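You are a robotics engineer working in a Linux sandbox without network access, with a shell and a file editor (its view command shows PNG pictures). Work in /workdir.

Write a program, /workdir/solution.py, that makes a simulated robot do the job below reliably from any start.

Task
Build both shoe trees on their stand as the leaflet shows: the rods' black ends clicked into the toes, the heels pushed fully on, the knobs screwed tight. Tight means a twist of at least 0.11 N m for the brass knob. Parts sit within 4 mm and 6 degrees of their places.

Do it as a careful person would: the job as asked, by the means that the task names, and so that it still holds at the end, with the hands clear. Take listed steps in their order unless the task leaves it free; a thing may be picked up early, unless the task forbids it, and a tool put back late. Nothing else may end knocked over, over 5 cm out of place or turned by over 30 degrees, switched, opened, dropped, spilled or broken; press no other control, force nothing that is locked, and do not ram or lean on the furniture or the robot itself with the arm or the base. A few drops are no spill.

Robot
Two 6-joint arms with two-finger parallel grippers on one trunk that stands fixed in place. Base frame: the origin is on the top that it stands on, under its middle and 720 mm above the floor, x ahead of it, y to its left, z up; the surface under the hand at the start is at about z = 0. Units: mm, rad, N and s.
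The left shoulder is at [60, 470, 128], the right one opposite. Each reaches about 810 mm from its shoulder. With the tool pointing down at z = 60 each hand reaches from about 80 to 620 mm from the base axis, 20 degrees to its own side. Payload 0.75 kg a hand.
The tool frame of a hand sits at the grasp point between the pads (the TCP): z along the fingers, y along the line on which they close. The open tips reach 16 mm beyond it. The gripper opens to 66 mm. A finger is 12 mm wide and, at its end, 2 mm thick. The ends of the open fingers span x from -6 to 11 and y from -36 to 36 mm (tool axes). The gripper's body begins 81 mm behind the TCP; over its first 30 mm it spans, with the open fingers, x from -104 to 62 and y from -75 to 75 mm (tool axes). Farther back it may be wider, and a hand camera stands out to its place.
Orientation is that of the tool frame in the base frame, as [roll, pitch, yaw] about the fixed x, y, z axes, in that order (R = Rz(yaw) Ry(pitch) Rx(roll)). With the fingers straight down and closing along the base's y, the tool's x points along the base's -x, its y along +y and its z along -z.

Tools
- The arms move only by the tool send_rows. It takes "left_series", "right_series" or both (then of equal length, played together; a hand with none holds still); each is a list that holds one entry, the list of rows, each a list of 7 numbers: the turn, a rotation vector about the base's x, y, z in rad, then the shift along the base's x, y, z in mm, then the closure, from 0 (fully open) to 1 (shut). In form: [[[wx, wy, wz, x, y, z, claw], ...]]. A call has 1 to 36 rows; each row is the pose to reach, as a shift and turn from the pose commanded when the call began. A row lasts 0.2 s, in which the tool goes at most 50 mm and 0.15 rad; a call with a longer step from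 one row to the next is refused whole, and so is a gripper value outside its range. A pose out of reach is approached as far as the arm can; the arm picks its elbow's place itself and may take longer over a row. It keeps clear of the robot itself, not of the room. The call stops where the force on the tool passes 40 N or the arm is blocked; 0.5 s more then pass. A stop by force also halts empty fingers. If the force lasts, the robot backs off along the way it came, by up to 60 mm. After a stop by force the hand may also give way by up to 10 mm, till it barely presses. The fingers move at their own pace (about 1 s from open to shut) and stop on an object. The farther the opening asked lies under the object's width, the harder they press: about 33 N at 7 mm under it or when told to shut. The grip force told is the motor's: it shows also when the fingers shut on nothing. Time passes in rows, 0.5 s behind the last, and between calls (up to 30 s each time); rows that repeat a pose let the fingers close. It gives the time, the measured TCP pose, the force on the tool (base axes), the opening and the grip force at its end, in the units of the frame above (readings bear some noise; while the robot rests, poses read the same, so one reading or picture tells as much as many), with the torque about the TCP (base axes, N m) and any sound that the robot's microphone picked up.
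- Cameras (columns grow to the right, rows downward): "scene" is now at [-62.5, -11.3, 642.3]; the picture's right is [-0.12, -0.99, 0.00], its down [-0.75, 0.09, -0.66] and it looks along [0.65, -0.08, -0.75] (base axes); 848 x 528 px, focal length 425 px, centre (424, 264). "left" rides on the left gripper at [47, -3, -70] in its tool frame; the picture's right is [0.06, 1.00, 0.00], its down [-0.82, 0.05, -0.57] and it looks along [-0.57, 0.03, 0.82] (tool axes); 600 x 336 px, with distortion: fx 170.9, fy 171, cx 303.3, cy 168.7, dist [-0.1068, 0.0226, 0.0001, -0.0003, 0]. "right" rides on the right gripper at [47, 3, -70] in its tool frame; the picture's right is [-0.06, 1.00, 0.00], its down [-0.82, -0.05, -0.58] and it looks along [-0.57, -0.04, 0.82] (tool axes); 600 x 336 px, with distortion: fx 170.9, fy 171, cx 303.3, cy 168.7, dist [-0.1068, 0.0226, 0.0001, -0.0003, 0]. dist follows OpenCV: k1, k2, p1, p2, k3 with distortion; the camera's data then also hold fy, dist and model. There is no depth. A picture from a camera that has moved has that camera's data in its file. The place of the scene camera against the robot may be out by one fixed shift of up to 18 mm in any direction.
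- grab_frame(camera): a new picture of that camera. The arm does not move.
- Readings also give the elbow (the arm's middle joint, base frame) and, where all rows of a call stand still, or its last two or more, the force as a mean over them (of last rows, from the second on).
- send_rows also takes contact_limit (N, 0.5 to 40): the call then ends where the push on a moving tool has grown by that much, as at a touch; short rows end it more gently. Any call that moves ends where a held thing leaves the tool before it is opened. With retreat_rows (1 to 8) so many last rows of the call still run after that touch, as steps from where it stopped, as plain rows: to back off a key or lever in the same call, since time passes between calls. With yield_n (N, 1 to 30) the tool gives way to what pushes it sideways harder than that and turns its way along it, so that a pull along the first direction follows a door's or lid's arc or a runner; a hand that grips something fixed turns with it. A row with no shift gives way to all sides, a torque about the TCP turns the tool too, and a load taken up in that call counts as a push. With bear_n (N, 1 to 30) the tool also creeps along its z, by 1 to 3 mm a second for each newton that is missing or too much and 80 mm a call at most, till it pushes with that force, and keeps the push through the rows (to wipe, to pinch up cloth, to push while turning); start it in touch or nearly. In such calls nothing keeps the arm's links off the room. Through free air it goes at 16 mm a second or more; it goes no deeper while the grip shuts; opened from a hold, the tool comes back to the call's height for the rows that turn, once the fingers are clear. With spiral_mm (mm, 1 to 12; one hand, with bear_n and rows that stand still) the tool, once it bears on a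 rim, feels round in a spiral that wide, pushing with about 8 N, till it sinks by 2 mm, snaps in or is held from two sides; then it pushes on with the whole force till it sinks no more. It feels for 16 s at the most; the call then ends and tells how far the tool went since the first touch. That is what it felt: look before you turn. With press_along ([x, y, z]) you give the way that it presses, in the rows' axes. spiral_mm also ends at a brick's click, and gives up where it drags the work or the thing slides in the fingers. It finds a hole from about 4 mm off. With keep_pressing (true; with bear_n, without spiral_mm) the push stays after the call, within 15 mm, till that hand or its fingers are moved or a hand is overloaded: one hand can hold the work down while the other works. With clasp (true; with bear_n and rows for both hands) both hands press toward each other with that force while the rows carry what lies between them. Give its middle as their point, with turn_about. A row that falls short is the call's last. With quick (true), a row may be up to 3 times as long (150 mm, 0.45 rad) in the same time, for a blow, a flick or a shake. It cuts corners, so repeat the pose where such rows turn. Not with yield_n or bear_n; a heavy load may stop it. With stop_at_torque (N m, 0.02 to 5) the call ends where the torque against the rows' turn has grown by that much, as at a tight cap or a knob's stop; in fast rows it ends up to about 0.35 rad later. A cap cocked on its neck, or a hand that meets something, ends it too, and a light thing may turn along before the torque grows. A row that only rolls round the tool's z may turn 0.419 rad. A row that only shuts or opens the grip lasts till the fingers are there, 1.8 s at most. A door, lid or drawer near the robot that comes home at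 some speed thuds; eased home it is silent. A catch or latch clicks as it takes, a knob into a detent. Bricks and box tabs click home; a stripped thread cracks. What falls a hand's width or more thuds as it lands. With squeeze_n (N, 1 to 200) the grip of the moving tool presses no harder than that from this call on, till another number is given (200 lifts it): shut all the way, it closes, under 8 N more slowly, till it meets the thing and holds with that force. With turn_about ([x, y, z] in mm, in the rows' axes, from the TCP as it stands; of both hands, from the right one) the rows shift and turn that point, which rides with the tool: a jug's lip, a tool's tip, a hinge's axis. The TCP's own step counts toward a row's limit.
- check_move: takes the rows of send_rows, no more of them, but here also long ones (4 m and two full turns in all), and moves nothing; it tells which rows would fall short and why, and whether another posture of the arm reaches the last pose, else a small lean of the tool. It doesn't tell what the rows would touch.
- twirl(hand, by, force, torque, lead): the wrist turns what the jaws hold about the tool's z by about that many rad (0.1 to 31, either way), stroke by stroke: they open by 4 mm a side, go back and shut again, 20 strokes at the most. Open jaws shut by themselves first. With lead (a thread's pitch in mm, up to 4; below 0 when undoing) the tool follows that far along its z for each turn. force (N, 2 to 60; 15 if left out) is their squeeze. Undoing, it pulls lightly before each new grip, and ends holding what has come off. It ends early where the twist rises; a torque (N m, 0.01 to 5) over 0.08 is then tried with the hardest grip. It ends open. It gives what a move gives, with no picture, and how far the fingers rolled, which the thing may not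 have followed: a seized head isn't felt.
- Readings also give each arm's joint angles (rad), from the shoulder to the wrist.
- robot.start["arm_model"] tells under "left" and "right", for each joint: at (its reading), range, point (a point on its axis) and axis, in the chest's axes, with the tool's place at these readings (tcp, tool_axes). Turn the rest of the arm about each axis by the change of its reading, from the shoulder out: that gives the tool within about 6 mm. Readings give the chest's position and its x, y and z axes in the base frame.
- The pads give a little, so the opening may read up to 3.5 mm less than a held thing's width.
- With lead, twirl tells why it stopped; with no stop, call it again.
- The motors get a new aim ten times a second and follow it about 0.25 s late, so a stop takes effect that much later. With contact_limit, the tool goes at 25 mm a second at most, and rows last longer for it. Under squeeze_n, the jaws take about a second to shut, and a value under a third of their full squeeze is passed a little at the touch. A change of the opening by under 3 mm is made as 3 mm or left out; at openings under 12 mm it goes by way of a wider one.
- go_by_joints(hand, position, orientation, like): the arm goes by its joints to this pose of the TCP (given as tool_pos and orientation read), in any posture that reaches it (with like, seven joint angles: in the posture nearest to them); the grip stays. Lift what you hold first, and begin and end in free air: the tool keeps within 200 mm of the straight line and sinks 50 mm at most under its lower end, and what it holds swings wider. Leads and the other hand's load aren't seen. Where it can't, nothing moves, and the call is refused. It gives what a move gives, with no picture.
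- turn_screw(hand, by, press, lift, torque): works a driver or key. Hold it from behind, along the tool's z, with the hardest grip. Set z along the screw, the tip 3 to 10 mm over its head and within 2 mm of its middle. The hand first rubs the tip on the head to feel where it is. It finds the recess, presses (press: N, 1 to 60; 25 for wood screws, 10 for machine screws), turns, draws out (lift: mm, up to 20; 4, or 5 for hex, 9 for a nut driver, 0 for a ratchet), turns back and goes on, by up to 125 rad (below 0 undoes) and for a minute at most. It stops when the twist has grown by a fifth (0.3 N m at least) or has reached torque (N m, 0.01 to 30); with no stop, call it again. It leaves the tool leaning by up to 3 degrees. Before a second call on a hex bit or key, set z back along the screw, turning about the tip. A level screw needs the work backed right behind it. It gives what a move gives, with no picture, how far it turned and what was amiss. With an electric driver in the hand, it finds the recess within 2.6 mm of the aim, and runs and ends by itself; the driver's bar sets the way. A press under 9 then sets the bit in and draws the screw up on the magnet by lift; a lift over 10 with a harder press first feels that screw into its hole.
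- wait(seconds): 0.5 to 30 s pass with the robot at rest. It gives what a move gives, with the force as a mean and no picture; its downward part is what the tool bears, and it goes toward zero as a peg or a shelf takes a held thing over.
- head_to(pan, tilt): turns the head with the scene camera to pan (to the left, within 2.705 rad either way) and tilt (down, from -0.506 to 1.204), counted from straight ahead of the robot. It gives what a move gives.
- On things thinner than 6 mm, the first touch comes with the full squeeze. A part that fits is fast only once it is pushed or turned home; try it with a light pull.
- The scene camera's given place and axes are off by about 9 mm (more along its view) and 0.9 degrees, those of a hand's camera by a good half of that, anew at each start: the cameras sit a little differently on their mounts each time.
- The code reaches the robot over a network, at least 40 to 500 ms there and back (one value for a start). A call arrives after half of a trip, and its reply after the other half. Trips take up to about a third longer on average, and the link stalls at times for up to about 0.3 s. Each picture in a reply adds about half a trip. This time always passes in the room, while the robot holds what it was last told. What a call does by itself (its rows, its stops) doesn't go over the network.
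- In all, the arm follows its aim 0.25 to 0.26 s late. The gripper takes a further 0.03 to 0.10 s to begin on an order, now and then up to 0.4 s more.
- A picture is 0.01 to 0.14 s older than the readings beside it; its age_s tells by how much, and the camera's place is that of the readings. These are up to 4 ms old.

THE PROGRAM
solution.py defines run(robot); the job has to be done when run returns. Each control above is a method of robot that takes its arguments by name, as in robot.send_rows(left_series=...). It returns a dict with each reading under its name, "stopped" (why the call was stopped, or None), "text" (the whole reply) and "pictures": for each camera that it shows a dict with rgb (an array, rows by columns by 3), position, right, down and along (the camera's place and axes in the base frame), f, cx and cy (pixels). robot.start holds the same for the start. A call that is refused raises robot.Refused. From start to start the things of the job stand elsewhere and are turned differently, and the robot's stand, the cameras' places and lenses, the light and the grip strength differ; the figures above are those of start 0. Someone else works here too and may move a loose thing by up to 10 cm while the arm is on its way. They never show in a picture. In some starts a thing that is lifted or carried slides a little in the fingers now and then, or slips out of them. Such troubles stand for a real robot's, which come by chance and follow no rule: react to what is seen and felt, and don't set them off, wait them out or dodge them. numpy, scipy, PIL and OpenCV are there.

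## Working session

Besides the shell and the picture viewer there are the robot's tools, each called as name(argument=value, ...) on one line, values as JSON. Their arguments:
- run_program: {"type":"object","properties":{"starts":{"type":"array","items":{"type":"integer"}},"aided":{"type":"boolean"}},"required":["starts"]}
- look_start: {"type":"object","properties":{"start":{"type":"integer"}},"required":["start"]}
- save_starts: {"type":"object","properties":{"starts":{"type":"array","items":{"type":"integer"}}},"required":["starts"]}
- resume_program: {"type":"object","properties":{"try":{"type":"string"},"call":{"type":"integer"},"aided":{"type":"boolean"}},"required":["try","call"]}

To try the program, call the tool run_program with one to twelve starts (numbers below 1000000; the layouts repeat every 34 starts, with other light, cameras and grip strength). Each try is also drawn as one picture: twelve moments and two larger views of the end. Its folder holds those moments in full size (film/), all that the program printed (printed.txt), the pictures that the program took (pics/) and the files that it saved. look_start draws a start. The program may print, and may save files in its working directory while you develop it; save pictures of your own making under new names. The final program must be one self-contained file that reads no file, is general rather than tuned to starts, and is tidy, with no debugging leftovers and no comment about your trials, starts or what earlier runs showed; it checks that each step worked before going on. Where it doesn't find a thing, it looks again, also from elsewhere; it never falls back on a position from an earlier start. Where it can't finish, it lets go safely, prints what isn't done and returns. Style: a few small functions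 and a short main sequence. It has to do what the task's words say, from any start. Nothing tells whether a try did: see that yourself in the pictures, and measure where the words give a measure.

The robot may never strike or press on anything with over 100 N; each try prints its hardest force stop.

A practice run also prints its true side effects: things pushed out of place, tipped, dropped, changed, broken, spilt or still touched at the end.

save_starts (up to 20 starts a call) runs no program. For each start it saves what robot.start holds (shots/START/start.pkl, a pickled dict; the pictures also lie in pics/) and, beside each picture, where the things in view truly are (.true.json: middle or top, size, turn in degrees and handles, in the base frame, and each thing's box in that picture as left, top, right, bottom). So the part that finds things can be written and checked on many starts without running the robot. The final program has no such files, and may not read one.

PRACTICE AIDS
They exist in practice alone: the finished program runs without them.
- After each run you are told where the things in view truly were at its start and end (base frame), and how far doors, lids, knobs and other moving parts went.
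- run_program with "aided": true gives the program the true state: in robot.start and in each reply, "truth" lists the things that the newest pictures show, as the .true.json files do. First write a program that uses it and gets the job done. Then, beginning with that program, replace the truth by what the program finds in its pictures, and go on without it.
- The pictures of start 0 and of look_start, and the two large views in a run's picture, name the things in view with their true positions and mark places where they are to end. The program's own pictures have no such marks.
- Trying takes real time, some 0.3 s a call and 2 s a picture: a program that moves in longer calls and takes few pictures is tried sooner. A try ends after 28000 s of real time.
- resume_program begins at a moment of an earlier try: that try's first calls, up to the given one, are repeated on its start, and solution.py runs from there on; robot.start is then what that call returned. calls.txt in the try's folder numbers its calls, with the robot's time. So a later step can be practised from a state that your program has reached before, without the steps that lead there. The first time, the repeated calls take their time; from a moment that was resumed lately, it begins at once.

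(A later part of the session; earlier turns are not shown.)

```bash
cd /workdir; cat src/c_view.py src/d_chain.py src/e_arm.py
```

```text
# ---------------------------------------------------------------- pictures

def ramp(values, low, high):
    return np.clip((values - low) / (high - low), 0, 1)


class Picture:
    """A picture with its lens, its camera's pose and maps of what each pixel may be."""

    def __init__(self, data):
        axes = np.array([data['right'], data['down'], data['along']]).T
        self.pose = pose(data['position'], Rotation.from_matrix(axes).as_matrix())
        self.focal = np.array([data['f'], data.get('fy', data['f'])])
        self.middle = np.array([data['cx'], data['cy']])
        self.dist = np.array(data.get('dist', np.zeros(5)))[:2]
        rgb = cv2.GaussianBlur(data['rgb'].astype(np.float32), (0, 0), 0.6)
        self.rgb = rgb * self.white_balance(rgb)
        self.maps = self.materials(cv2.GaussianBlur(self.rgb, (0, 0), 0.7))
        self.free = np.ones(rgb.shape[:2], np.uint8)

    @staticmethod
    def white_balance(rgb):
        pixels = rgb[::4, ::4].reshape(-1, 3)
        pixels = pixels[(pixels.mean(1) > 55) & (pixels.max(1) < 250)]
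        tints = pixels / pixels.mean(1, keepdims=True)
        tint = np.ones(3)
        for width in (0.3, 0.15, 0.08):
            near = norm(tints - tint, axis=1) < width
            if near.sum() > 50:
                tint = np.median(tints[near], axis=0)
        return (1 / tint).astype(np.float32)

    @staticmethod
    def materials(rgb):
        r, g, b = np.moveaxis(rgb, 2, 0)
        total = r + g + b + 15
        wood = ramp((r - b) / total, 0.035, 0.1)
        redness = (r - 1.8 * g + 0.8 * b) / total
        cedar = wood * ramp(redness, 0.015, 0.05) * ramp(-redness, -0.36, -0.28)
        brass = ramp((g - b) / total, 0.17, 0.25) * ramp(-redness, 0.01, 0.06)
        light = np.log(total) * 1.5
        return np.dstack([light, -light, wood, -wood, cedar, brass, light - 1.5 * wood])

    def pixels(self, points):
        """Where points given in the camera's frame are seen."""
        flat = points[..., :2] / np.maximum(points[..., 2:], 1e-3)
        r2 = np.minimum((flat ** 2).sum(-1, keepdims=True), 9)
        return flat * (1 + self.dist[0] * r2 + self.dist[1] * r2 ** 2) * self.focal + self.middle

    def project(self, points):
        return self.pixels(apply(inv(self.pose), points))

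    def rays(self, pixels):
        bent = (np.asarray(pixels, float) - self.middle) / self.focal
        flat = bent
        for _ in range(20):
            r2 = (flat ** 2).sum(-1, keepdims=True)
            flat = (flat + bent / (1 + self.dist[0] * r2 + self.dist[1] * r2 ** 2)) / 2
        return unit(np.concatenate([flat, np.ones_like(r2)], -1)) @ self.pose[:3, :3].T

    def on_level(self, pixels, z):
        rays, eye = self.rays(pixels), self.pose[:3, 3]
        return eye + rays * (z - eye[2]) / np.minimum(rays[..., 2:], -1e-3)

    @staticmethod
    def sample(image, pixels):
        grid = np.clip(pixels, -5, 2000).reshape(len(pixels), -1, 2).astype(np.float32)
        return cv2.remap(image, grid, None, cv2.INTER_LINEAR).reshape(*pixels.shape[:-1], -1)

    def sees(self, pixels):
        u, v = np.moveaxis(np.rint(np.clip(pixels, 0, 2000)).astype(int), -1, 0)
        rows, columns = self.free.shape
        inside = (u > 2) & (u < columns - 3) & (v > 2) & (v < rows - 3)
        return inside & (self.free[v * inside, u * inside] > 0)

    def hide(self, outline, margin=3):
        """Leaves what lies within an outline of pixels out of later fits."""
        outline = [np.int32(np.clip(outline, -3000, 3000))]
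        cv2.fillPoly(self.free, outline, 0)
        cv2.polylines(self.free, outline, True, 0, 2 * margin + 1)

    def cover(self, part, T, margin=3):
        self.hide(cv2.convexHull(np.float32(self.project(apply(T, part.body)))), margin)

    def from_above(self, image, xs, ys, z):
        """A map of the picture laid out on a level, with x down its rows."""
        pixels = self.project(np.stack(np.broadcast_arrays(xs[:, None], ys, z), -1))
        return self.sample(np.ascontiguousarray(image), pixels)[..., 0] * self.sees(pixels)

    def find_edges(self, pixels, normals, cues, reach):
        """Looks along each normal for the edge that has its cue on the inner side."""
        steps = np.arange(-np.ceil(reach.max()) - 3, np.ceil(reach.max()) + 3.1, 0.5)
        line = pixels[:, None] + steps[:, None] * normals[:, None]
        beside = (normals[:, ::-1] * [1.2, -1.2])[:, None]
        colour = sum(self.sample(self.rgb, line + k * beside) for k in (-1, 0, 1)) / 3
        cue = np.zeros(line.shape[:2])
        for kind in np.unique(cues):
            layer = np.ascontiguousarray(self.maps[..., kind])
            cue[cues == kind] = self.sample(layer, line[cues == kind])[..., 0]
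        slope = norm(colour[:, 5:-3] - colour[:, 3:-5], axis=2)
        contrast = np.clip(cue[:, :-8] - cue[:, 8:], 0, 1)
        offsets = steps[4:-4]
        peak = (slope >= np.roll(slope, 1, 1)) & (slope >= np.roll(slope, -1, 1))
        peak &= (np.abs(offsets) <= reach[:, None]) & (contrast > 0.1) & (slope > 3)
        score = peak * contrast * np.sqrt(slope) * np.exp(-(offsets / reach[:, None]) ** 2)
        best, rows = np.clip(score.argmax(1), 1, len(offsets) - 2), np.arange(len(pixels))
        a, b, c = (slope[rows, best + k] for k in (-1, 0, 1))
        offset = offsets[best] + 0.5 * np.clip((a - c) / (2 * (a - 2 * b + c) - 1e-9), -1, 1)
        found = pixels + offset[:, None] * normals
        return found, (score[rows, best] > 0) & self.sees(found)


class Fit:
    """Fits a model's edges to a picture.

    `place(x)` is the model's pose in the camera's frame; x has a Gaussian prior.
    `edges(eye)` gives points, directions and cues of the edges seen from `eye`.
    `share` is the part of the visible edge points that were found where the fit puts them.
    """

    def __init__(self, picture, edges, place, mean, cov, start=None):
        self.x, self.cov = np.array(mean if start is None else start, float), cov
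        self.share, self.count = 0.0, 0
        prior, delta = inv(cov), np.sqrt(np.diag(cov)) * 1e-3
        for narrowing in (1, 0.6, 0.35, 0.2, 0.1, 0):
            T = place(self.x)
            points, directions, cues = edges(inv(T)[:3, 3])
            pixels = picture.pixels(apply(T, points))
            seen = picture.sees(pixels) & (apply(T, points)[:, 2] > 15)
            if seen.sum() < 6:
                return
            points, directions, cues, pixels = points[seen], directions[seen], cues[seen], pixels[seen]
            normals = unit(picture.pixels(apply(T, points + directions)) - pixels)[:, ::-1] * [-1, 1]
            moved = [picture.pixels(apply(place(self.x + d), points)) - pixels for d in np.diag(delta)]
            J = (np.array(moved) * normals).sum(2).T / delta
            reach = np.clip(3 * np.sqrt(((J @ cov) * J).sum(1)), 2.5, 30)
            reach = np.maximum(narrowing * reach, 2.5)
            found, valid = picture.find_edges(pixels, normals, cues, reach)
            gaps, step = ((found - pixels) * normals).sum(1), np.zeros(len(mean))
            noise = 0.3 ** 2 * (1 + valid.sum() / 20)
            for width in (3, 1.5, 1, 1, 1):
                weights = valid / (1 + ((gaps - J @ step) / (width * reach / 5)) ** 2) / noise
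                self.cov = inv(prior + (J.T * weights) @ J)
                step = self.cov @ (J.T @ (weights * gaps) - prior @ (self.x - mean))
            self.x = self.x + step
        good = valid & (np.abs(gaps - J @ step) < 1)
        self.share, self.count = good.mean(), int(good.sum())
        self.trace = pixels, found, good  # dev


# ---------------------------------------------------------------- arms

JOINTS = [0, 1, 3, 4, 5, 6]


class Chain:
    """An arm's kinematics as its motors read them, in the base frame."""

    def __init__(self, model, chest):
        self.zero = np.array(model['at'])[JOINTS]
        self.limits = np.array(model['range'])[JOINTS]
        self.points = np.array(model['point'])[JOINTS] + chest
        self.axes = unit(np.array(model['axis'])[JOINTS])
        axes = Rotation.from_matrix(np.array(model['tool_axes']).T).as_matrix()
        self.tool = pose(np.add(model['tcp'], chest), axes)
        self.shoulder = self.points[1]

    def forward(self, joints, jacobian=False):
        T, points, axes = np.eye(4), [], []
        for point, axis, angle in zip(self.points, self.axes, joints - self.zero):
            points.append(T[:3, :3] @ point + T[:3, 3])
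            axes.append(T[:3, :3] @ axis)
            R = cv2.Rodrigues(axis * angle)[0]
            T = T @ pose(point - R @ point, R)
        T = T @ self.tool
        return (T, np.c_[np.cross(axes, T[:3, 3] - points), axes].T) if jacobian else T

    def inverse(self, goal, joints):
        for _ in range(30):
            T, J = self.forward(joints, True)
            change = np.linalg.solve(J, step_between(T, goal))
            joints = joints + change / max(1, norm(change) / 0.3)
            if norm(change) < 1e-3:
                break
        return joints

    def facing(self, goal):
        """A relaxed posture that is turned toward the goal."""
        now, wanted = (np.arctan2(*(T[:3, 3] - self.shoulder)[1::-1]) for T in (self.tool, goal))
        return np.array([self.zero[0] + self.axes[0, 2] * (wanted - now), 0.1, 1.5, 0, 1.5, 0])

    def elbow(self, joints):
        return apply(self.forward(np.r_[joints[:2], self.zero[2:]]) @ inv(self.tool), self.points[2])

    def comfortable(self, joints):
        inside = (joints > self.limits[:, 0] + 0.06) & (joints < self.limits[:, 1] - 0.06)
        wrist = apply(self.forward(joints) @ inv(self.tool), self.points[4])
        return inside.all() and abs(joints[3]) < 1.7 and joints[4] > 0.3 and norm(wrist - self.shoulder) < 592


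class Calibration:
    """What the readings miss: joint offsets, the arm's foot in the stand's frame, the camera's mount."""

    def __init__(self, chain, mount, stand):
        self.chain, self.mount_as_told = chain, mount
        self.foot_as_told = inv(stand) @ shift(*chain.shoulder)
        self.x = np.zeros(24)
        self.cov = spread((0.008, 2.2), (18, 1.2), (4, 0.5), (0.3, 0.06))
        self.slack = self.cov[18:, 18:].copy()

    def base(self, x):
        return self.foot_as_told @ twist(x[6:12]) @ shift(*-self.chain.shoulder)

    def mount(self, x):
        return twist(x[12:18] * [1, 1, 1, 0, 0, 0]) @ self.mount_as_told @ twist(x[12:18] * [0, 0, 0, 1, 1, 1])

    def tool(self, joints, x=None):
        x = self.x if x is None else x
        return self.base(x) @ self.chain.forward(joints + x[:6]) @ twist(x[18:])

    def camera(self, joints, x=None):
        return self.tool(joints, x) @ self.mount(self.x if x is None else x)

    def joints(self, goal, near=None):
        goal = inv(self.base(self.x)) @ goal
        joints = self.chain.inverse(goal, self.chain.facing(goal) if near is None else near + self.x[:6])
        return (joints - self.x[:6] + np.pi) % (2 * np.pi) - np.pi

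    def forget_slack(self):
        """The last six numbers are the play of a single pose."""
        self.x[18:], self.cov[18:], self.cov[:, 18:] = 0, 0, 0
        self.cov[18:, 18:] = self.slack

    def update(self, picture, edges, place, nudges):
        """Fits from each of the nudged starts and takes the best fit over if it is good."""
        self.forget_slack()
        fits = [Fit(picture, edges, place, self.x, self.cov, self.x + nudge) for nudge in nudges]
        fit = max(fits, key=lambda fit: fit.count)
        if fit.share > 0.4 and fit.count >= 20:
            self.x, self.cov = fit.x, fit.cov
        self.x[18:] = 0
        return fit

    def fit_fingers(self, picture, gap):
        return self.update(picture, lambda eye: finger_edges(gap), lambda x: inv(self.mount(x)), [0])

    def fit_stand(self, picture):
        unsure = np.sqrt(np.diag(self.cov)[3:6]).max() > 0.02
        nudges = [0] + [sign * 0.06 * np.eye(24)[k] for k in (3, 4, 5) for sign in (-1, 1) if unsure]
        return self.update(picture, stand_edges, lambda x: inv(self.camera(picture.joints, x)), nudges)


COMPLIANCE = np.array([5.7, 4.3, 4.3, 14, 9, 20]) * 1e-6  # rad per N mm


class Arm:
    """Moves one hand in the stand's frame.

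    The joints trail their aim by their friction and their load, so each aim leads by as much.
    """

    def __init__(self, robot, name, stand):
        self.robot, self.name, self.closure, self.hold, self.snaps = robot, name, 0.0, None, 0
        self.chain = Chain(robot.start['arm_model'][name], robot.start['chest position'])
        self.read(robot.wait(seconds=1))
        self.calibration = Calibration(self.chain, inv(self.told) @ grab(robot, name).pose, stand)
        self.lose_aim()

    def read(self, reply):
        turned = Rotation.from_euler('xyz', reply[self.name + '_orientation']).as_matrix()
        self.told = pose(reply[self.name + '_tool_pos'], turned)
        self.joints = self.chain.inverse(self.told, np.array(reply[self.name + '_joint angles'])[JOINTS])
        self.gap = reply[self.name + '_finger_gap']
        self.snaps += 'snap' in reply['text']
        return reply

    @property
    def pose(self):
        return self.calibration.tool(self.joints)

    @property
    def base(self):
        return self.calibration.base(self.calibration.x)

    def outward(self, point):
        """The level vector from the shoulder to a point."""
        return (point - apply(self.base, self.chain.shoulder))[:2]

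    def lag(self, joints, directions):
        reach = norm((self.chain.forward(joints)[:3, 3] - self.chain.shoulder)[:2])
        friction = np.array([3, 2.5 + 0.034 * reach, 7, 3, 4.5, 2.5])
        return (directions * friction + [0, 2.5 - 0.036 * reach, 0, 0, 0, 0]) / 1000

    def lose_aim(self):
        """After a stop the aim lies somewhere near the hand; the next moves tell where."""
        self.aim, self.doubt = self.joints + self.lag(self.joints, 0), np.full(6, 50.0)

    def learn_aim(self, directions):
        self.doubt += 0.7
        gain = np.abs(directions) * self.doubt / (self.doubt + 1)
        self.aim = self.aim - gain * (self.aim - self.joints - self.lag(self.joints, directions))
        self.doubt *= 1 - gain

    def series(self, aims):
        steps = [step_between(self.chain.forward(self.aim), self.chain.forward(aim)) for aim in aims]
        return {self.name + '_series': [[[*np.roll(step, 3).tolist(), self.closure] for step in steps]]}

    def send(self, aims, **options):
        for first in range(0, len(aims), 36):
            part = aims[first:first + 36]
            reply = self.read(self.robot.send_rows(**self.series(part), **options))
            self.aim = part[-1]
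            if reply['stopped']:
                self.lose_aim()
                break
        return reply

    def reaches(self, goal):
        """Tells whether the arm takes a pose at ease, with the back of its elbow clear of the wall."""
        joints = self.calibration.joints(goal)
        elbow = apply(self.base, self.chain.elbow(joints))[:2] - 57 * unit(self.outward(goal[:3, 3]))
        exact = norm(step_between(self.calibration.tool(joints), goal)) < 0.1
        return exact and self.chain.comfortable(joints) and elbow[1] > WALL + 55

    def allows(self, goals):
        """Asks the robot whether the hand can go through these poses without meeting it."""
        stops = [self.joints, *map(self.calibration.joints, goals)]
        path = [joints for a, b in zip(stops, stops[1:]) for joints in np.linspace(a, b, 5)[1:]]
        return 'short' not in self.robot.check_move(**self.series(path))['text']

    def plan(self, goal, pace):
        """The aims for an eased straight move, and the way that each joint turns at its end."""
        start, end = self.joints, self.calibration.joints(goal)
        origin, way = self.pose[:3, 3], goal[:3, 3] - self.pose[:3, 3]
        swing = np.abs(end - start)
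        turning = max(swing[0], swing[1], swing[3:].sum(), norm(step_between(self.pose, goal)[3:]))
        count = int(np.ceil(1.5 * max(norm(way) / pace, turning / 0.1))) + 2
        aims, joints, lead = [], start, self.aim - start
        for share in np.linspace(0, 1, count + 1)[1:]:
            share = share * share * (3 - 2 * share)
            between = start + share * (end - start)
            T = pose(origin + share * way, self.calibration.tool(between)[:3, :3])
            before, joints = joints, self.calibration.joints(T, between)
            directions = np.sign(joints - before)
            lead = lead + np.clip(self.lag(joints, directions) - lead, -0.02, 0.02)
            aims.append(joints + lead)
        return aims, directions

    def move(self, goal, pace=28):
        """Goes straight to a pose in free air."""
        aims, directions = self.plan(goal, pace)
        stopped = self.send(aims)['stopped']
        if stopped or norm(step_between(self.pose, goal) * [1, 1, 1, 200, 200, 200]) > 30:
            self.lose_aim()
            raise Failed(f'the {self.name} hand was stopped on its way')
        self.learn_aim(directions)

    def settle(self, goal, within=0.6):
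        """Trims the last millimetres, if it can without the shoulder, whose friction is the greatest."""
        scale = np.array([1, 1, 1, 50, 50, 50])
        for _ in range(8):
            error = step_between(self.pose, goal) * scale
            if norm(error[:3]) < within and norm(error[3:]) < 2 * within:
                return True
            to_base = np.kron(np.eye(2), self.base[:3, :3].T)
            J = self.chain.forward(self.joints, True)[1] * scale[:, None]
            change = np.linalg.solve(J, to_base @ error)
            if abs(change[1]) < 0.008:
                change = np.linalg.lstsq(J * [1, 0, 1, 1, 1, 1], to_base @ error, rcond=None)[0]
            directions = np.sign(change) * (np.abs(change) * norm(J, axis=0) > 0.25)
            aim = self.joints + change * np.abs(directions) + self.lag(self.joints, directions)
            self.send([(self.aim + aim) / 2, aim])
            self.learn_aim(directions)
        return False

    def glide(self, goals, pace=6):
        """Goes through poses at which the hand may touch something."""
        return all(not self.send(self.plan(goal, pace)[0])['stopped'] for goal in goals)

    def push(self, force, advance=True):
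        """Pushes with a force from where the hand is, on top of the friction if it is to advance."""
        J = np.kron(np.eye(2), self.base[:3, :3]) @ self.chain.forward(self.joints, True)[1]
        directions = advance * np.sign(np.linalg.solve(J, np.r_[force, 0, 0, 0]))
        aim = self.joints + self.lag(self.joints, directions) + COMPLIANCE * (force @ J[:3])
        return self.send([*np.linspace(self.aim, aim, 5)[1:], aim])

    def set_gap(self, gap, squeeze=200):
        self.closure = float(np.clip(1 - gap / 66, 0, 1))
        return self.send([self.aim] * 2, squeeze_n=squeeze)

    def hide_fingers(self, picture):
        for side in (-1, 1):
            rim = polyline(finger_rim(side, self.gap), DARK, 3)[0]
            picture.hide(picture.pixels(apply(inv(self.calibration.mount(self.calibration.x)), rim)))

    def look(self, masked=True):
        picture = grab(self.robot, self.name)
        self.joints = self.chain.inverse(picture.pose @ inv(self.calibration.mount_as_told), self.joints)
        picture.joints, picture.tool, picture.pose = self.joints, self.pose, self.calibration.camera(self.joints)
        if masked:
            self.hide_fingers(picture)
        return picture

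    def viewing(self, target, distance, hand, above=0.1):
        """The pose, turned like `hand`, that shows a point a little above the picture's middle."""
        mount = self.calibration.mount(self.calibration.x)
        return shift(*target) @ hand @ shift(*-apply(mount, unit(np.array([0, -above, 1])) * distance))

    def over(self, T, height, radius=0):
        """The pose raised to a height, and moved in or out till it is in reach and that far from the shoulder."""
        T, way = shift(z=max(0, height - T[2, 3])) @ T, self.outward(T[:3, 3])
        for step in np.arange(max(0, radius - norm(way)), 200, 10) * np.sign(350 - norm(way)):
            if self.reaches(shift(*step * unit(way)) @ T):
                return shift(*step * unit(way)) @ T
        return T

    def route(self, goal, height=125):
        """Poses that lead up, over and down to a goal, with any wide turn made away from the shoulder."""
        here = self.pose
        radius = 250 if norm(step_between(here, goal)[3:]) > 0.3 else 0
        stops = [here]
        for T in (self.over(here, height), self.over(here, height, radius),
                  self.over(goal, height, radius), self.over(goal, height)):
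            if min(np.abs(T - other).max() for other in (stops[-1], goal)) > 12:
                stops.append(T)
        return stops[1:] + [goal]

    def travel(self, goal, height=125):
        for stop in self.route(goal, height):
            self.move(stop)


def grab(robot, camera):
    return Picture(robot.grab_frame(camera=camera)['pictures'][camera])


def calibrate(arm, side):
    """Shows the stand to a hand's camera from many sides and fits the arm's errors to it."""
    calibration, pictures = arm.calibration, []
    for yaw, pitch, roll, distance in ((45, 0, 0, 320), (0, -15, 0, 280), (-40, 0, 12, 230), (15, 15, -15, 220),
                                       (60, -20, 0, 200), (90, 0, 15, 200), (90, 22, 0, 230), (135, 5, -12, 220),
                                       (170, -15, 0, 220), (90, -10, -15, 180)):
        views = [arm.viewing((0, side * y, STAND_TOP), distance, hand(-side * yaw, pitch, side * roll), 0.3)
                 for y in range(70, 200, 25)]
        view = next(filter(arm.reaches, views), None)
        if view is not None:
            arm.travel(view)
            picture = arm.look(masked=False)
            if len(pictures) < 3:
                calibration.fit_fingers(picture, arm.gap)
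            arm.hide_fingers(picture)
            picture.free[cv2.dilate(picture.maps[..., CEDAR], np.ones((5, 5))) > 0.7] = 0
            calibration.fit_stand(picture)
            pictures.append(picture)
    calibration.cov *= 9
    shares = [calibration.fit_stand(picture).share for picture in pictures]
    return len(shares) >= 5 and np.median(shares) > 0.6
```

```bash
cd /workdir; cat src/f_find.py src/g_bench.py
```

```text
# ---------------------------------------------------------------- finding things

def fit_pose(picture, edges, T, cov, middle=(0, 0, 0), frame=np.eye(4)):
    """Refines a pose given in `frame`; `cov` is about the point `middle`, in that frame's axes."""
    pivot = shift(*apply(T, middle))
    before, after = inv(picture.pose) @ frame @ pivot, inv(pivot) @ T
    fit = Fit(picture, edges, lambda x: before @ twist(x) @ after, np.zeros(6), cov)
    fit.pose = pivot @ twist(fit.x) @ after
    return fit


def fit_part(picture, part, T, cov, frame=np.eye(4)):
    return fit_pose(picture, part.edges, T, cov, part.middle, frame)


def fit_stand(picture):
    """The stand's pose in the base frame, as the scene camera has it."""
    xs, ys = np.arange(100, 600, 2.0), np.arange(-500, 500, 2.0)
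    pine = picture.maps[..., WOOD] - picture.maps[..., CEDAR] - picture.maps[..., BRASS]
    mask = cv2.morphologyEx(np.uint8(picture.from_above(pine, xs, ys, 25) > 0.4), cv2.MORPH_OPEN, np.ones((9, 9)))
    contours = cv2.findContours(mask, cv2.RETR_EXTERNAL, cv2.CHAIN_APPROX_NONE)[0]
    if not contours:
        return None
    (v, u), _, angle = cv2.minAreaRect(max(contours, key=cv2.contourArea))
    guess = shift(xs[0] + 2 * u, ys[0] + 2 * v) @ turn(z=-((angle + 45) % 90 - 45))
    fits = [fit_pose(picture, stand_edges, shift(z=z) @ guess, spread((9, 1.5))) for z in (0, -15, 15)]
    fit = max(fits, key=lambda fit: fit.count)
    return fit.pose if fit.share > 0.5 else None


def find_stand(robot):
    for pan, tilt in (None, None), (0, 0.9), (0.3, 1), (-0.3, 1):
        if pan is not None:
            robot.head_to(pan=pan, tilt=tilt)
        T = fit_stand(grab(robot, 'scene'))
        if T is not None:
            return shift(*T[:2, 3]) @ turn(z=heading(T))
    raise Failed('the stand was not found')


def resting(part, rotation, spot):
    """The pose of a part that lies on the ground, turned so, with its middle over a spot."""
    T = pose(rotation=rotation[:3, :3]) @ shift(*-part.middle)
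    return shift(spot[0], spot[1], ground(spot) - apply(T, part.body)[:, 2].min()) @ T


def spot_of(part, T):
    return apply(T, part.middle)


def nearest_first(part, poses, point):
    return sorted(poses, key=lambda T: norm(spot_of(part, T) - point))


def on_table(point):
    return -290 < point[0] < 175 and abs(point[1]) < 600


def patches(picture, part):
    """Rough poses for the patches that have the part's colour and about its size."""
    mask = np.uint8(cv2.GaussianBlur(picture.maps[..., part.cue], (0, 0), 1) > 0.3) & picture.free
    _, labels, stats, middles = cv2.connectedComponentsWithStats(mask)
    spots = []
    for k in np.flatnonzero(stats[:, cv2.CC_STAT_AREA] > 20)[1:]:
        spot = picture.on_level(middles[k], 25)
        spot = picture.on_level(middles[k], ground(spot) + part.middle[2])
        shape = cv2.convexHull(np.float32(picture.project(apply(resting(part, np.eye(4), spot), part.body))))
        size = stats[k, cv2.CC_STAT_AREA] / max(cv2.contourArea(shape), 1)
        if on_table(spot) and 0.3 < size < 1.5:
            spots.append(spot)
        elif on_table(spot) and 1.5 <= size < 3.5:
            pixels = np.float32(np.argwhere(labels == k)[:, ::-1])
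            halves = cv2.kmeans(pixels, 2, None, (cv2.TERM_CRITERIA_MAX_ITER, 10, 0), 2, cv2.KMEANS_PP_CENTERS)[2]
            spots += list(picture.on_level(halves, spot[2]))
    return [shift(*spot - part.middle) for spot in spots]


def rod_likeness(picture, poses):
    """How much the picture shows a bar with a black end at each of these poses."""
    places = [(8, 5), (8, 14), (8, 28), (11, -110), *((11, y) for y in range(-6, -95, -11))]
    pattern = np.array([[(side * x, y, 0, 1) for side in (-1, 0, 1)] for x, y in places])
    pixels = picture.project(np.einsum('nij,psj->npsi', poses[:, :3], pattern))
    left, middle, right = np.moveaxis(picture.sample(picture.maps, pixels)[..., [BRIGHT, WOOD]], 2, 0)
    steel = np.median(middle[:, 4:], axis=1, keepdims=True)
    way = unit(steel - np.median(np.concatenate([left[:, 4:], right[:, 4:]], 1), axis=1, keepdims=True))
    stands_out = np.minimum(((middle - left) * way).sum(2), ((middle - right) * way).sum(2))
    bar = np.sort((stands_out * picture.sees(pixels).all(2))[:, 4:], axis=1)[:, 1:7].mean(1)
    ends = ((steel - middle[:, 3:4]) * way).sum(2)[:, 0]
    around = np.c_[(left + right)[:, :2, 0].mean(1) / 2, middle[:, 2, 0], steel[:, 0, 0] - 0.7]
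    black = around.min(1) - middle[:, :2, 0].max(1)
    return np.minimum(bar, 2 * ends).clip(0) * black.clip(0) * (1 - steel[:, 0, 1]) * (1 - middle[:, 0, 1])


def bars(picture):
    """Rough poses for the rods: dark spots from which a bar leads away."""
    xs, ys = np.arange(-290, 175, 2.0), np.arange(-600, 300, 2.0)
    light = picture.from_above(picture.maps[..., BRIGHT], xs, ys, 23)
    dark = cv2.GaussianBlur(light, (0, 0), 4) - cv2.GaussianBlur(light, (0, 0), 1.5)
    peaks = (dark > 0.05) & (dark == cv2.dilate(dark, np.ones((5, 5)))) & (cv2.erode(light, np.ones((7, 7))) > 0)
    turns = np.array([turn(z=yaw) @ shift(y=y) for yaw in range(0, 360, 3) for y in (-6, -11)])
    found = []
    for row, column in np.argwhere(peaks):
        poses = shift(xs[row], ys[column], 23) @ turns
        scores = rod_likeness(picture, poses)
        found.append((scores.max(), poses[scores.argmax()]))
    rods = []
    for score, T in sorted(found, key=lambda item: -item[0]):
        apart = [np.abs(apply(inv(other), spot_of(Rod, T)) - Rod.middle)[:2] > (15, 90) for other in rods]
        if score > 0.05 and on_table(spot_of(Rod, T)) and all(map(any, apart)):
            rods.append(T)
    return rods


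def sightings(picture, part):
    return bars(picture) if part is Rod else patches(picture, part)


def overlap(picture, part, T):
    """How well the part's silhouette at a pose agrees with the patch of its colour (0 to 1)."""
    pixels = picture.project(apply(T, part.body))
    drawn = cv2.fillConvexPoly(np.zeros_like(picture.free), cv2.convexHull(np.int32(np.rint(pixels))), 1)
    around = cv2.dilate(drawn, np.ones((15, 15))) & picture.free
    coloured = np.uint8(picture.maps[..., part.cue] > 0.3) & around
    return (drawn & coloured).sum() / max(((drawn | coloured) & around).sum(), 1)


def guesses(picture, part, rough):
    """The poses worth fitting for a part that was sighted roughly."""
    spot = spot_of(part, rough)
    if part is Rod:
        flanks = apply(rough, [[(x, y, 0) for y in range(-90, 0, 2)] for x in (-8, 8)])
        wood = picture.sample(picture.maps, picture.project(flanks))[..., WOOD]
        on_rests = ground(spot) == BOARD_TOP and (wood > 0.5).sum(1).min() >= 3
        return [shift(*picture.on_level(picture.project(spot), ground(spot) + (14 if on_rests else 5)) - spot) @ rough]
    poses = []
    for rest in part.rests:
        turns = [resting(part, turn(z=yaw) @ rest, spot) for yaw in range(0, 360, 20)]
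        poses += sorted(turns, key=lambda T: -overlap(picture, part, T))[:5]
    return poses


def recognise(picture, part, rough):
    """Fits a part that was sighted roughly, lying flat or else leaning. Gives its pose, or None."""
    fits = []
    for guess in guesses(picture, part, rough):
        loose = fit_part(picture, part, guess, spread(((4, 4, 3), (5, 5, 8))))
        fits.append(fit_part(picture, part, loose.pose, spread((2, 3))))
        flat = shift(*spot_of(part, loose.pose)[:2] - spot_of(part, guess)[:2]) @ guess
        yaw = np.degrees(step_between(guess, loose.pose)[5])
        flat = about(spot_of(part, flat), turn(z=yaw)) @ flat
        fits.append(fit_part(picture, part, flat, FLAT))
        fits[-1].share += 0.04
    fit = max(fits, key=lambda fit: fit.share * (fit.count > 25))
    note('best', fit)  # dev
    return fit.pose if fit.share > 0.65 and fit.count > 25 else None


# ---------------------------------------------------------------- the bench

class Bench:
    """The two arms, calibrated to the stand, and what is known of the parts."""

    def __init__(self, robot):
        self.robot, self.stand, self.placed, self.loose = robot, find_stand(robot), {}, []
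        self.arms = self.left, self.right = Arm(robot, 'left', self.stand), Arm(robot, 'right', self.stand)
        self.pressed, self.back = None, LEAFLETS

    def park(self, arm):
        x, y, _ = arm.chain.shoulder
        arm.travel(inv(self.stand) @ shift(x + 200, 0.6 * y, 290) @ hand(-np.sign(y) * 40))

    def masked(self, picture):
        for (part, *_), T in self.placed.items():
            picture.cover(part, T)
        return picture

    def anchor(self, moved):
        """Keeps the frame on the stand, which has moved so."""
        moved = shift(*moved[:2, 3]) @ turn(z=heading(moved))
        self.stand = self.stand @ moved
        for arm in self.arms:
            arm.calibration.foot_as_told = inv(moved) @ arm.calibration.foot_as_told

    def locate(self, arm):
        """Looks where the stand is now, since its board slides easily."""
        side = np.sign(arm.chain.shoulder[1])
        for _ in range(3):
            if self.view(arm, np.array([0, side * 70, STAND_TOP]), 230, -side * 90, 0.3):
                fit = fit_pose(self.masked(arm.look()), stand_edges, np.eye(4), spread(((6, 6, 0.2), (0.05, 0.05, 1))))
                if fit.share > 0.55:
                    return self.anchor(fit.pose)
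            self.park(arm)
            self.anchor(inv(self.stand) @ find_stand(self.robot))
        raise Failed('the stand was lost from view')

    def clearance(self, tool, gap):
        """How far a hand keeps from the room, the robot's foot and the parts. Its tips may come near the ground."""
        own = hand_points(gap)
        points = apply(tool, own)
        gaps = [self.back + 0.45 * points[:, 2] - points[:, 0], points[:, 1] - WALL - 20,
                (points[:, 2] - ground(points)) * np.where(own[:, 2] > 0, 30, 1),
                outside(points, [(-90, 132, 0), (90, 147, 48)]),
                outside(apply(self.stand, points), [(-60, -50, 0), (65, 50, 90)])]
        things = [(part, T) for (part, *_), T in self.placed.items()] + self.loose
        return np.min(gaps + [outside(apply(inv(T), points), part.body) for part, T in things])

    def view(self, arm, spot, distance, facing=None, above=0.1):
        """Brings a hand's camera to bear on a spot, from whichever side it can."""
        outward = np.degrees(np.arctan2(*arm.outward(spot)[::-1]))
        yaws = [] if facing is None else [facing, facing + 180]
        for pitch in 0, -20, 20, -40:
            for yaw in yaws + [outward + aside for aside in (0, 45, -45, 90, -90, 135, -135)]:
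                goal = arm.viewing(spot, distance, hand(yaw, pitch), above)
                if (norm(arm.outward(goal[:3, 3])) > 170 and arm.reaches(goal)
                        and self.clearance(goal, arm.gap) > 10 and arm.allows(arm.route(goal))):
                    arm.travel(goal)
                    return True
        return False

    def overviews(self, arms):
        """Pictures of the table: from the head, then from the hands."""
        for arm in arms * 2:
            picture = grab(self.robot, 'scene')
            stand = fit_stand(picture)
            picture.pose = inv(self.stand if stand is None else stand) @ picture.pose
            yield self.masked(picture)
            for x, y in (-130, 200), (50, 200), (50, 420), (-130, 420), (-130, 0), (30, 0):
                if self.view(self.use(arm, arms), np.array([x, np.sign(arm.chain.shoulder[1]) * y, 0]), 330):
                    yield self.masked(arm.look())
            self.park(arm)

    def use(self, arm, arms):
        """Gets the other arm out of the way of this one."""
        for other in arms:
            if other is not arm and other.pose[2, 3] < 280:
                self.park(other)
        return arm

    def examine(self, arm, part, rough):
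        """Looks closely at a part that was sighted and gives its pose, or None."""
        for _ in range(3):
            spot = spot_of(part, rough)
            if not self.view(arm, spot, *((175, heading(rough), 0.5) if part is Rod else (190,))):
                break
            picture = self.masked(arm.look())
            near = nearest_first(part, sightings(picture, part), spot)
            if not near or norm(spot_of(part, near[0]) - spot) > 140:
                break
            rough = near[0]
            if norm(spot_of(part, rough) - spot) < 25:
                T = recognise(picture, part, rough)
                if T is not None:
                    picture.cover(part, T, 6)
                    self.loose = [(kind, other) for kind in (Heel, Knob) for other in sightings(picture, kind)]
                return T
        return None

    def find(self, arms, part, toward):
        """Looks for a loose part, the nearest to a point first. Gives the arm that is at it, and its pose."""
        self.loose = []
        for picture in self.overviews(arms):
            for rough in nearest_first(part, sightings(picture, part)[:4], toward):
                arm = min(arms, key=lambda arm: norm(arm.outward(spot_of(part, rough) - (0, 50, 0))))
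                T = self.examine(self.use(arm, arms), part, rough)
                if T is not None:
                    return arm, T
        raise Failed(f'no {part.name} was found')

    def room(self, arm, goal, gap):
        """The clearance of a hand that comes in to a pose, fingers first."""
        way = goal, goal @ shift(z=-55)
        upright = goal[2, 2] < -0.6 and abs(goal[2, 1]) < 0.45
        return min(self.clearance(G, gap) for G in way) if upright and all(map(arm.reaches, way)) else -np.inf

    def choose(self, arm, part, T, grips, places):
        """The first of the places, with the first of the grips, for which the hand has room at both ends."""
        self.back = max(self.back, apply(T, part.body)[:, 0].max() + 2)
        rooms = [self.room(arm, T @ grip, part.opening) for grip in grips]
        for needed in 8, 3, -3:
            fitting = [grip for grip, room in zip(grips, rooms) if room > needed]
            for place in places:
                for grip in list(fitting):
                    if self.room(arm, place @ grip, part.opening) > needed:
                        nearer = shift(*-6 * unit(arm.outward(T[:3, 3])), -4) @ T @ grip
                        if arm.allows([*arm.route(T @ grip @ shift(z=-55)), nearer]):
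                            return grip, place
                        fitting = [other for other in fitting if other is not grip]
        raise Failed(f'there is no room to take the {part.name}')

    def take(self, arm, part, T, grip):
        """Takes hold of a part, watching that it stays where it was."""
        arm.set_gap(part.opening)
        arm.travel(T @ grip @ shift(z=-55))
        for back in 24, 10:
            fit = fit_part(self.masked(arm.look()), part, T, spread(((3, 3, 0.3), (0.3, 0.3, 2))))
            if fit.share < 0.3 or norm(step_between(T, fit.pose)[:3]) > 7:
                raise Failed(f'the {part.name} is no longer where it was')
            if part in (Heel, Knob):
                T = shift(*step_between(T, fit.pose)[:2]) @ T
            arm.move(T @ grip @ shift(z=-back), 10)
        arm.move(T @ grip, 10)
        arm.settle(T @ grip, 1.2)
        arm.set_gap(0)
        if abs(arm.gap + 1.5 - part.width) > 4:
            arm.set_gap(part.opening)
            raise Failed(f'the {part.name} was missed')
        arm.hold = Hold(arm, part, T)
        return arm.hold

    def press(self, x):
        """Presses a toe into its recess with the left fingertips, which also keeps the board from sliding."""
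        arm = self.left
        if self.pressed != x:
            self.let_up()
            goal = shift(x, TOE_BACK + 80, RECESS_FLOOR + 31) @ hand(-90, 45) @ shift(-8, 0, -16)
            arm.set_gap(0)
            arm.travel(shift(0, 6, 22) @ goal, 110)
            arm.move(shift(0, 2, 8) @ goal, 8)
            self.pressed = x
            arm.glide([shift(0, -1, -3) @ goal])
            arm.push(np.array([0, -5, -17]))

    def let_up(self):
        if self.pressed is not None:
            self.pressed = None
            self.left.push(np.zeros(3))
            self.left.move(shift(0, 10, 55) @ self.left.pose)

    def clear(self):
        """Puts back what the hands hold and takes them away."""
        for arm in self.right, self.left:
            for attempt in range(3):
                with suppress(Failed, self.robot.Refused):
                    hold = arm.hold
                    if hold and abs(arm.gap - hold.gap) < 4 and hold.origin is not None and attempt == 0:
                        hold.put_down(hold.origin, 75)
                    elif hold:
                        hold.release()
                    if arm is self.left:
                        self.let_up()
                    self.park(arm)
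                    break


class Hold:
    """A part in a hand. `pose` is the part's pose in the tool's frame."""

    def __init__(self, arm, part, T):
        self.arm, self.part, self.gap, self.origin = arm, part, arm.gap, T
        held = inv(arm.pose) @ T
        across = np.abs(held[1, :2]).argmax()
        squared = np.cross(held[:3, across], (0, np.sign(held[1, across]), 0))
        if part in (Rod, Heel):
            held = about(spot_of(part, held), twist(np.r_[0, 0, 0, squared])) @ held
        self.pose = shift(y=-apply(held, part.body.min(0) / 2 + part.body.max(0) / 2)[1]) @ held
        self.seen = None if part is Rod else self.see(self.pose).pose

    @property
    def where(self):
        return self.arm.pose @ self.pose

    def tool(self, T):
        """Where the hand has to be for the part to be at a pose."""
        return T @ inv(self.pose)

    def see(self, guess):
        picture = self.arm.look()
        return fit_part(picture, self.part, guess, spread(((3, 0.5, 3), (0.7, 4, 0.7))), picture.tool)

    def feel(self):
        if abs(self.arm.gap - self.gap) > 4:
            raise Failed(f'the {self.part.name} slipped out of the fingers')

    def follow(self):
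        """Follows a slip in the fingers."""
        self.feel()
        fit = self.see(self.seen)
        if np.abs(apply(fit.pose, self.part.body) - apply(self.seen, self.part.body)).max() > 3:
            self.pose, self.seen = fit.pose @ inv(self.seen) @ self.pose, fit.pose

    def follow_tip(self, picture, pivots):
        """Finds how far a rod has pivoted between the fingers, from where its tip is seen."""
        self.feel()
        pinch = np.array([0, -50, 0])
        guesses = [self.pose @ about(pinch, turn(x=pivot)) for pivot in pivots]
        cov = spread((0.3, (0.1, 2, 0.7)))
        fits = [fit_pose(picture, Rod.tip_edges, guess, cov, pinch, picture.tool) for guess in guesses]
        fit = max(fits, key=lambda fit: fit.count)
        note('tip', fit, apply(inv(self.pose) @ fit.pose, (0, 20, 0)) - (0, 20, 0))  # dev
        if fit.share > 0.5:
            self.pose = fit.pose

    def carry(self, T, level):
        """Takes the part to a pose, with its underside passing at a level."""
        below = self.arm.pose[2, 3] - apply(self.where, self.part.body)[:, 2].min()
        self.arm.travel(self.tool(T), level + below)

    def put_down(self, T, level):
        self.carry(shift(z=35) @ T, level)
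        if self.seen is not None:
            self.follow()
        self.arm.move(self.tool(shift(z=10) @ T), 10)
        self.arm.glide([self.tool(shift(z=-1) @ T)])
        self.arm.push(np.array([0, 0, -2]))
        note('put down', self.where)  # dev
        self.release()

    def release(self):
        self.arm.push(np.zeros(3))
        self.arm.set_gap(min(self.part.opening, 2 * self.part.width))
        self.arm.hold = None
        self.arm.move(self.arm.pose @ shift(z=-50))
```

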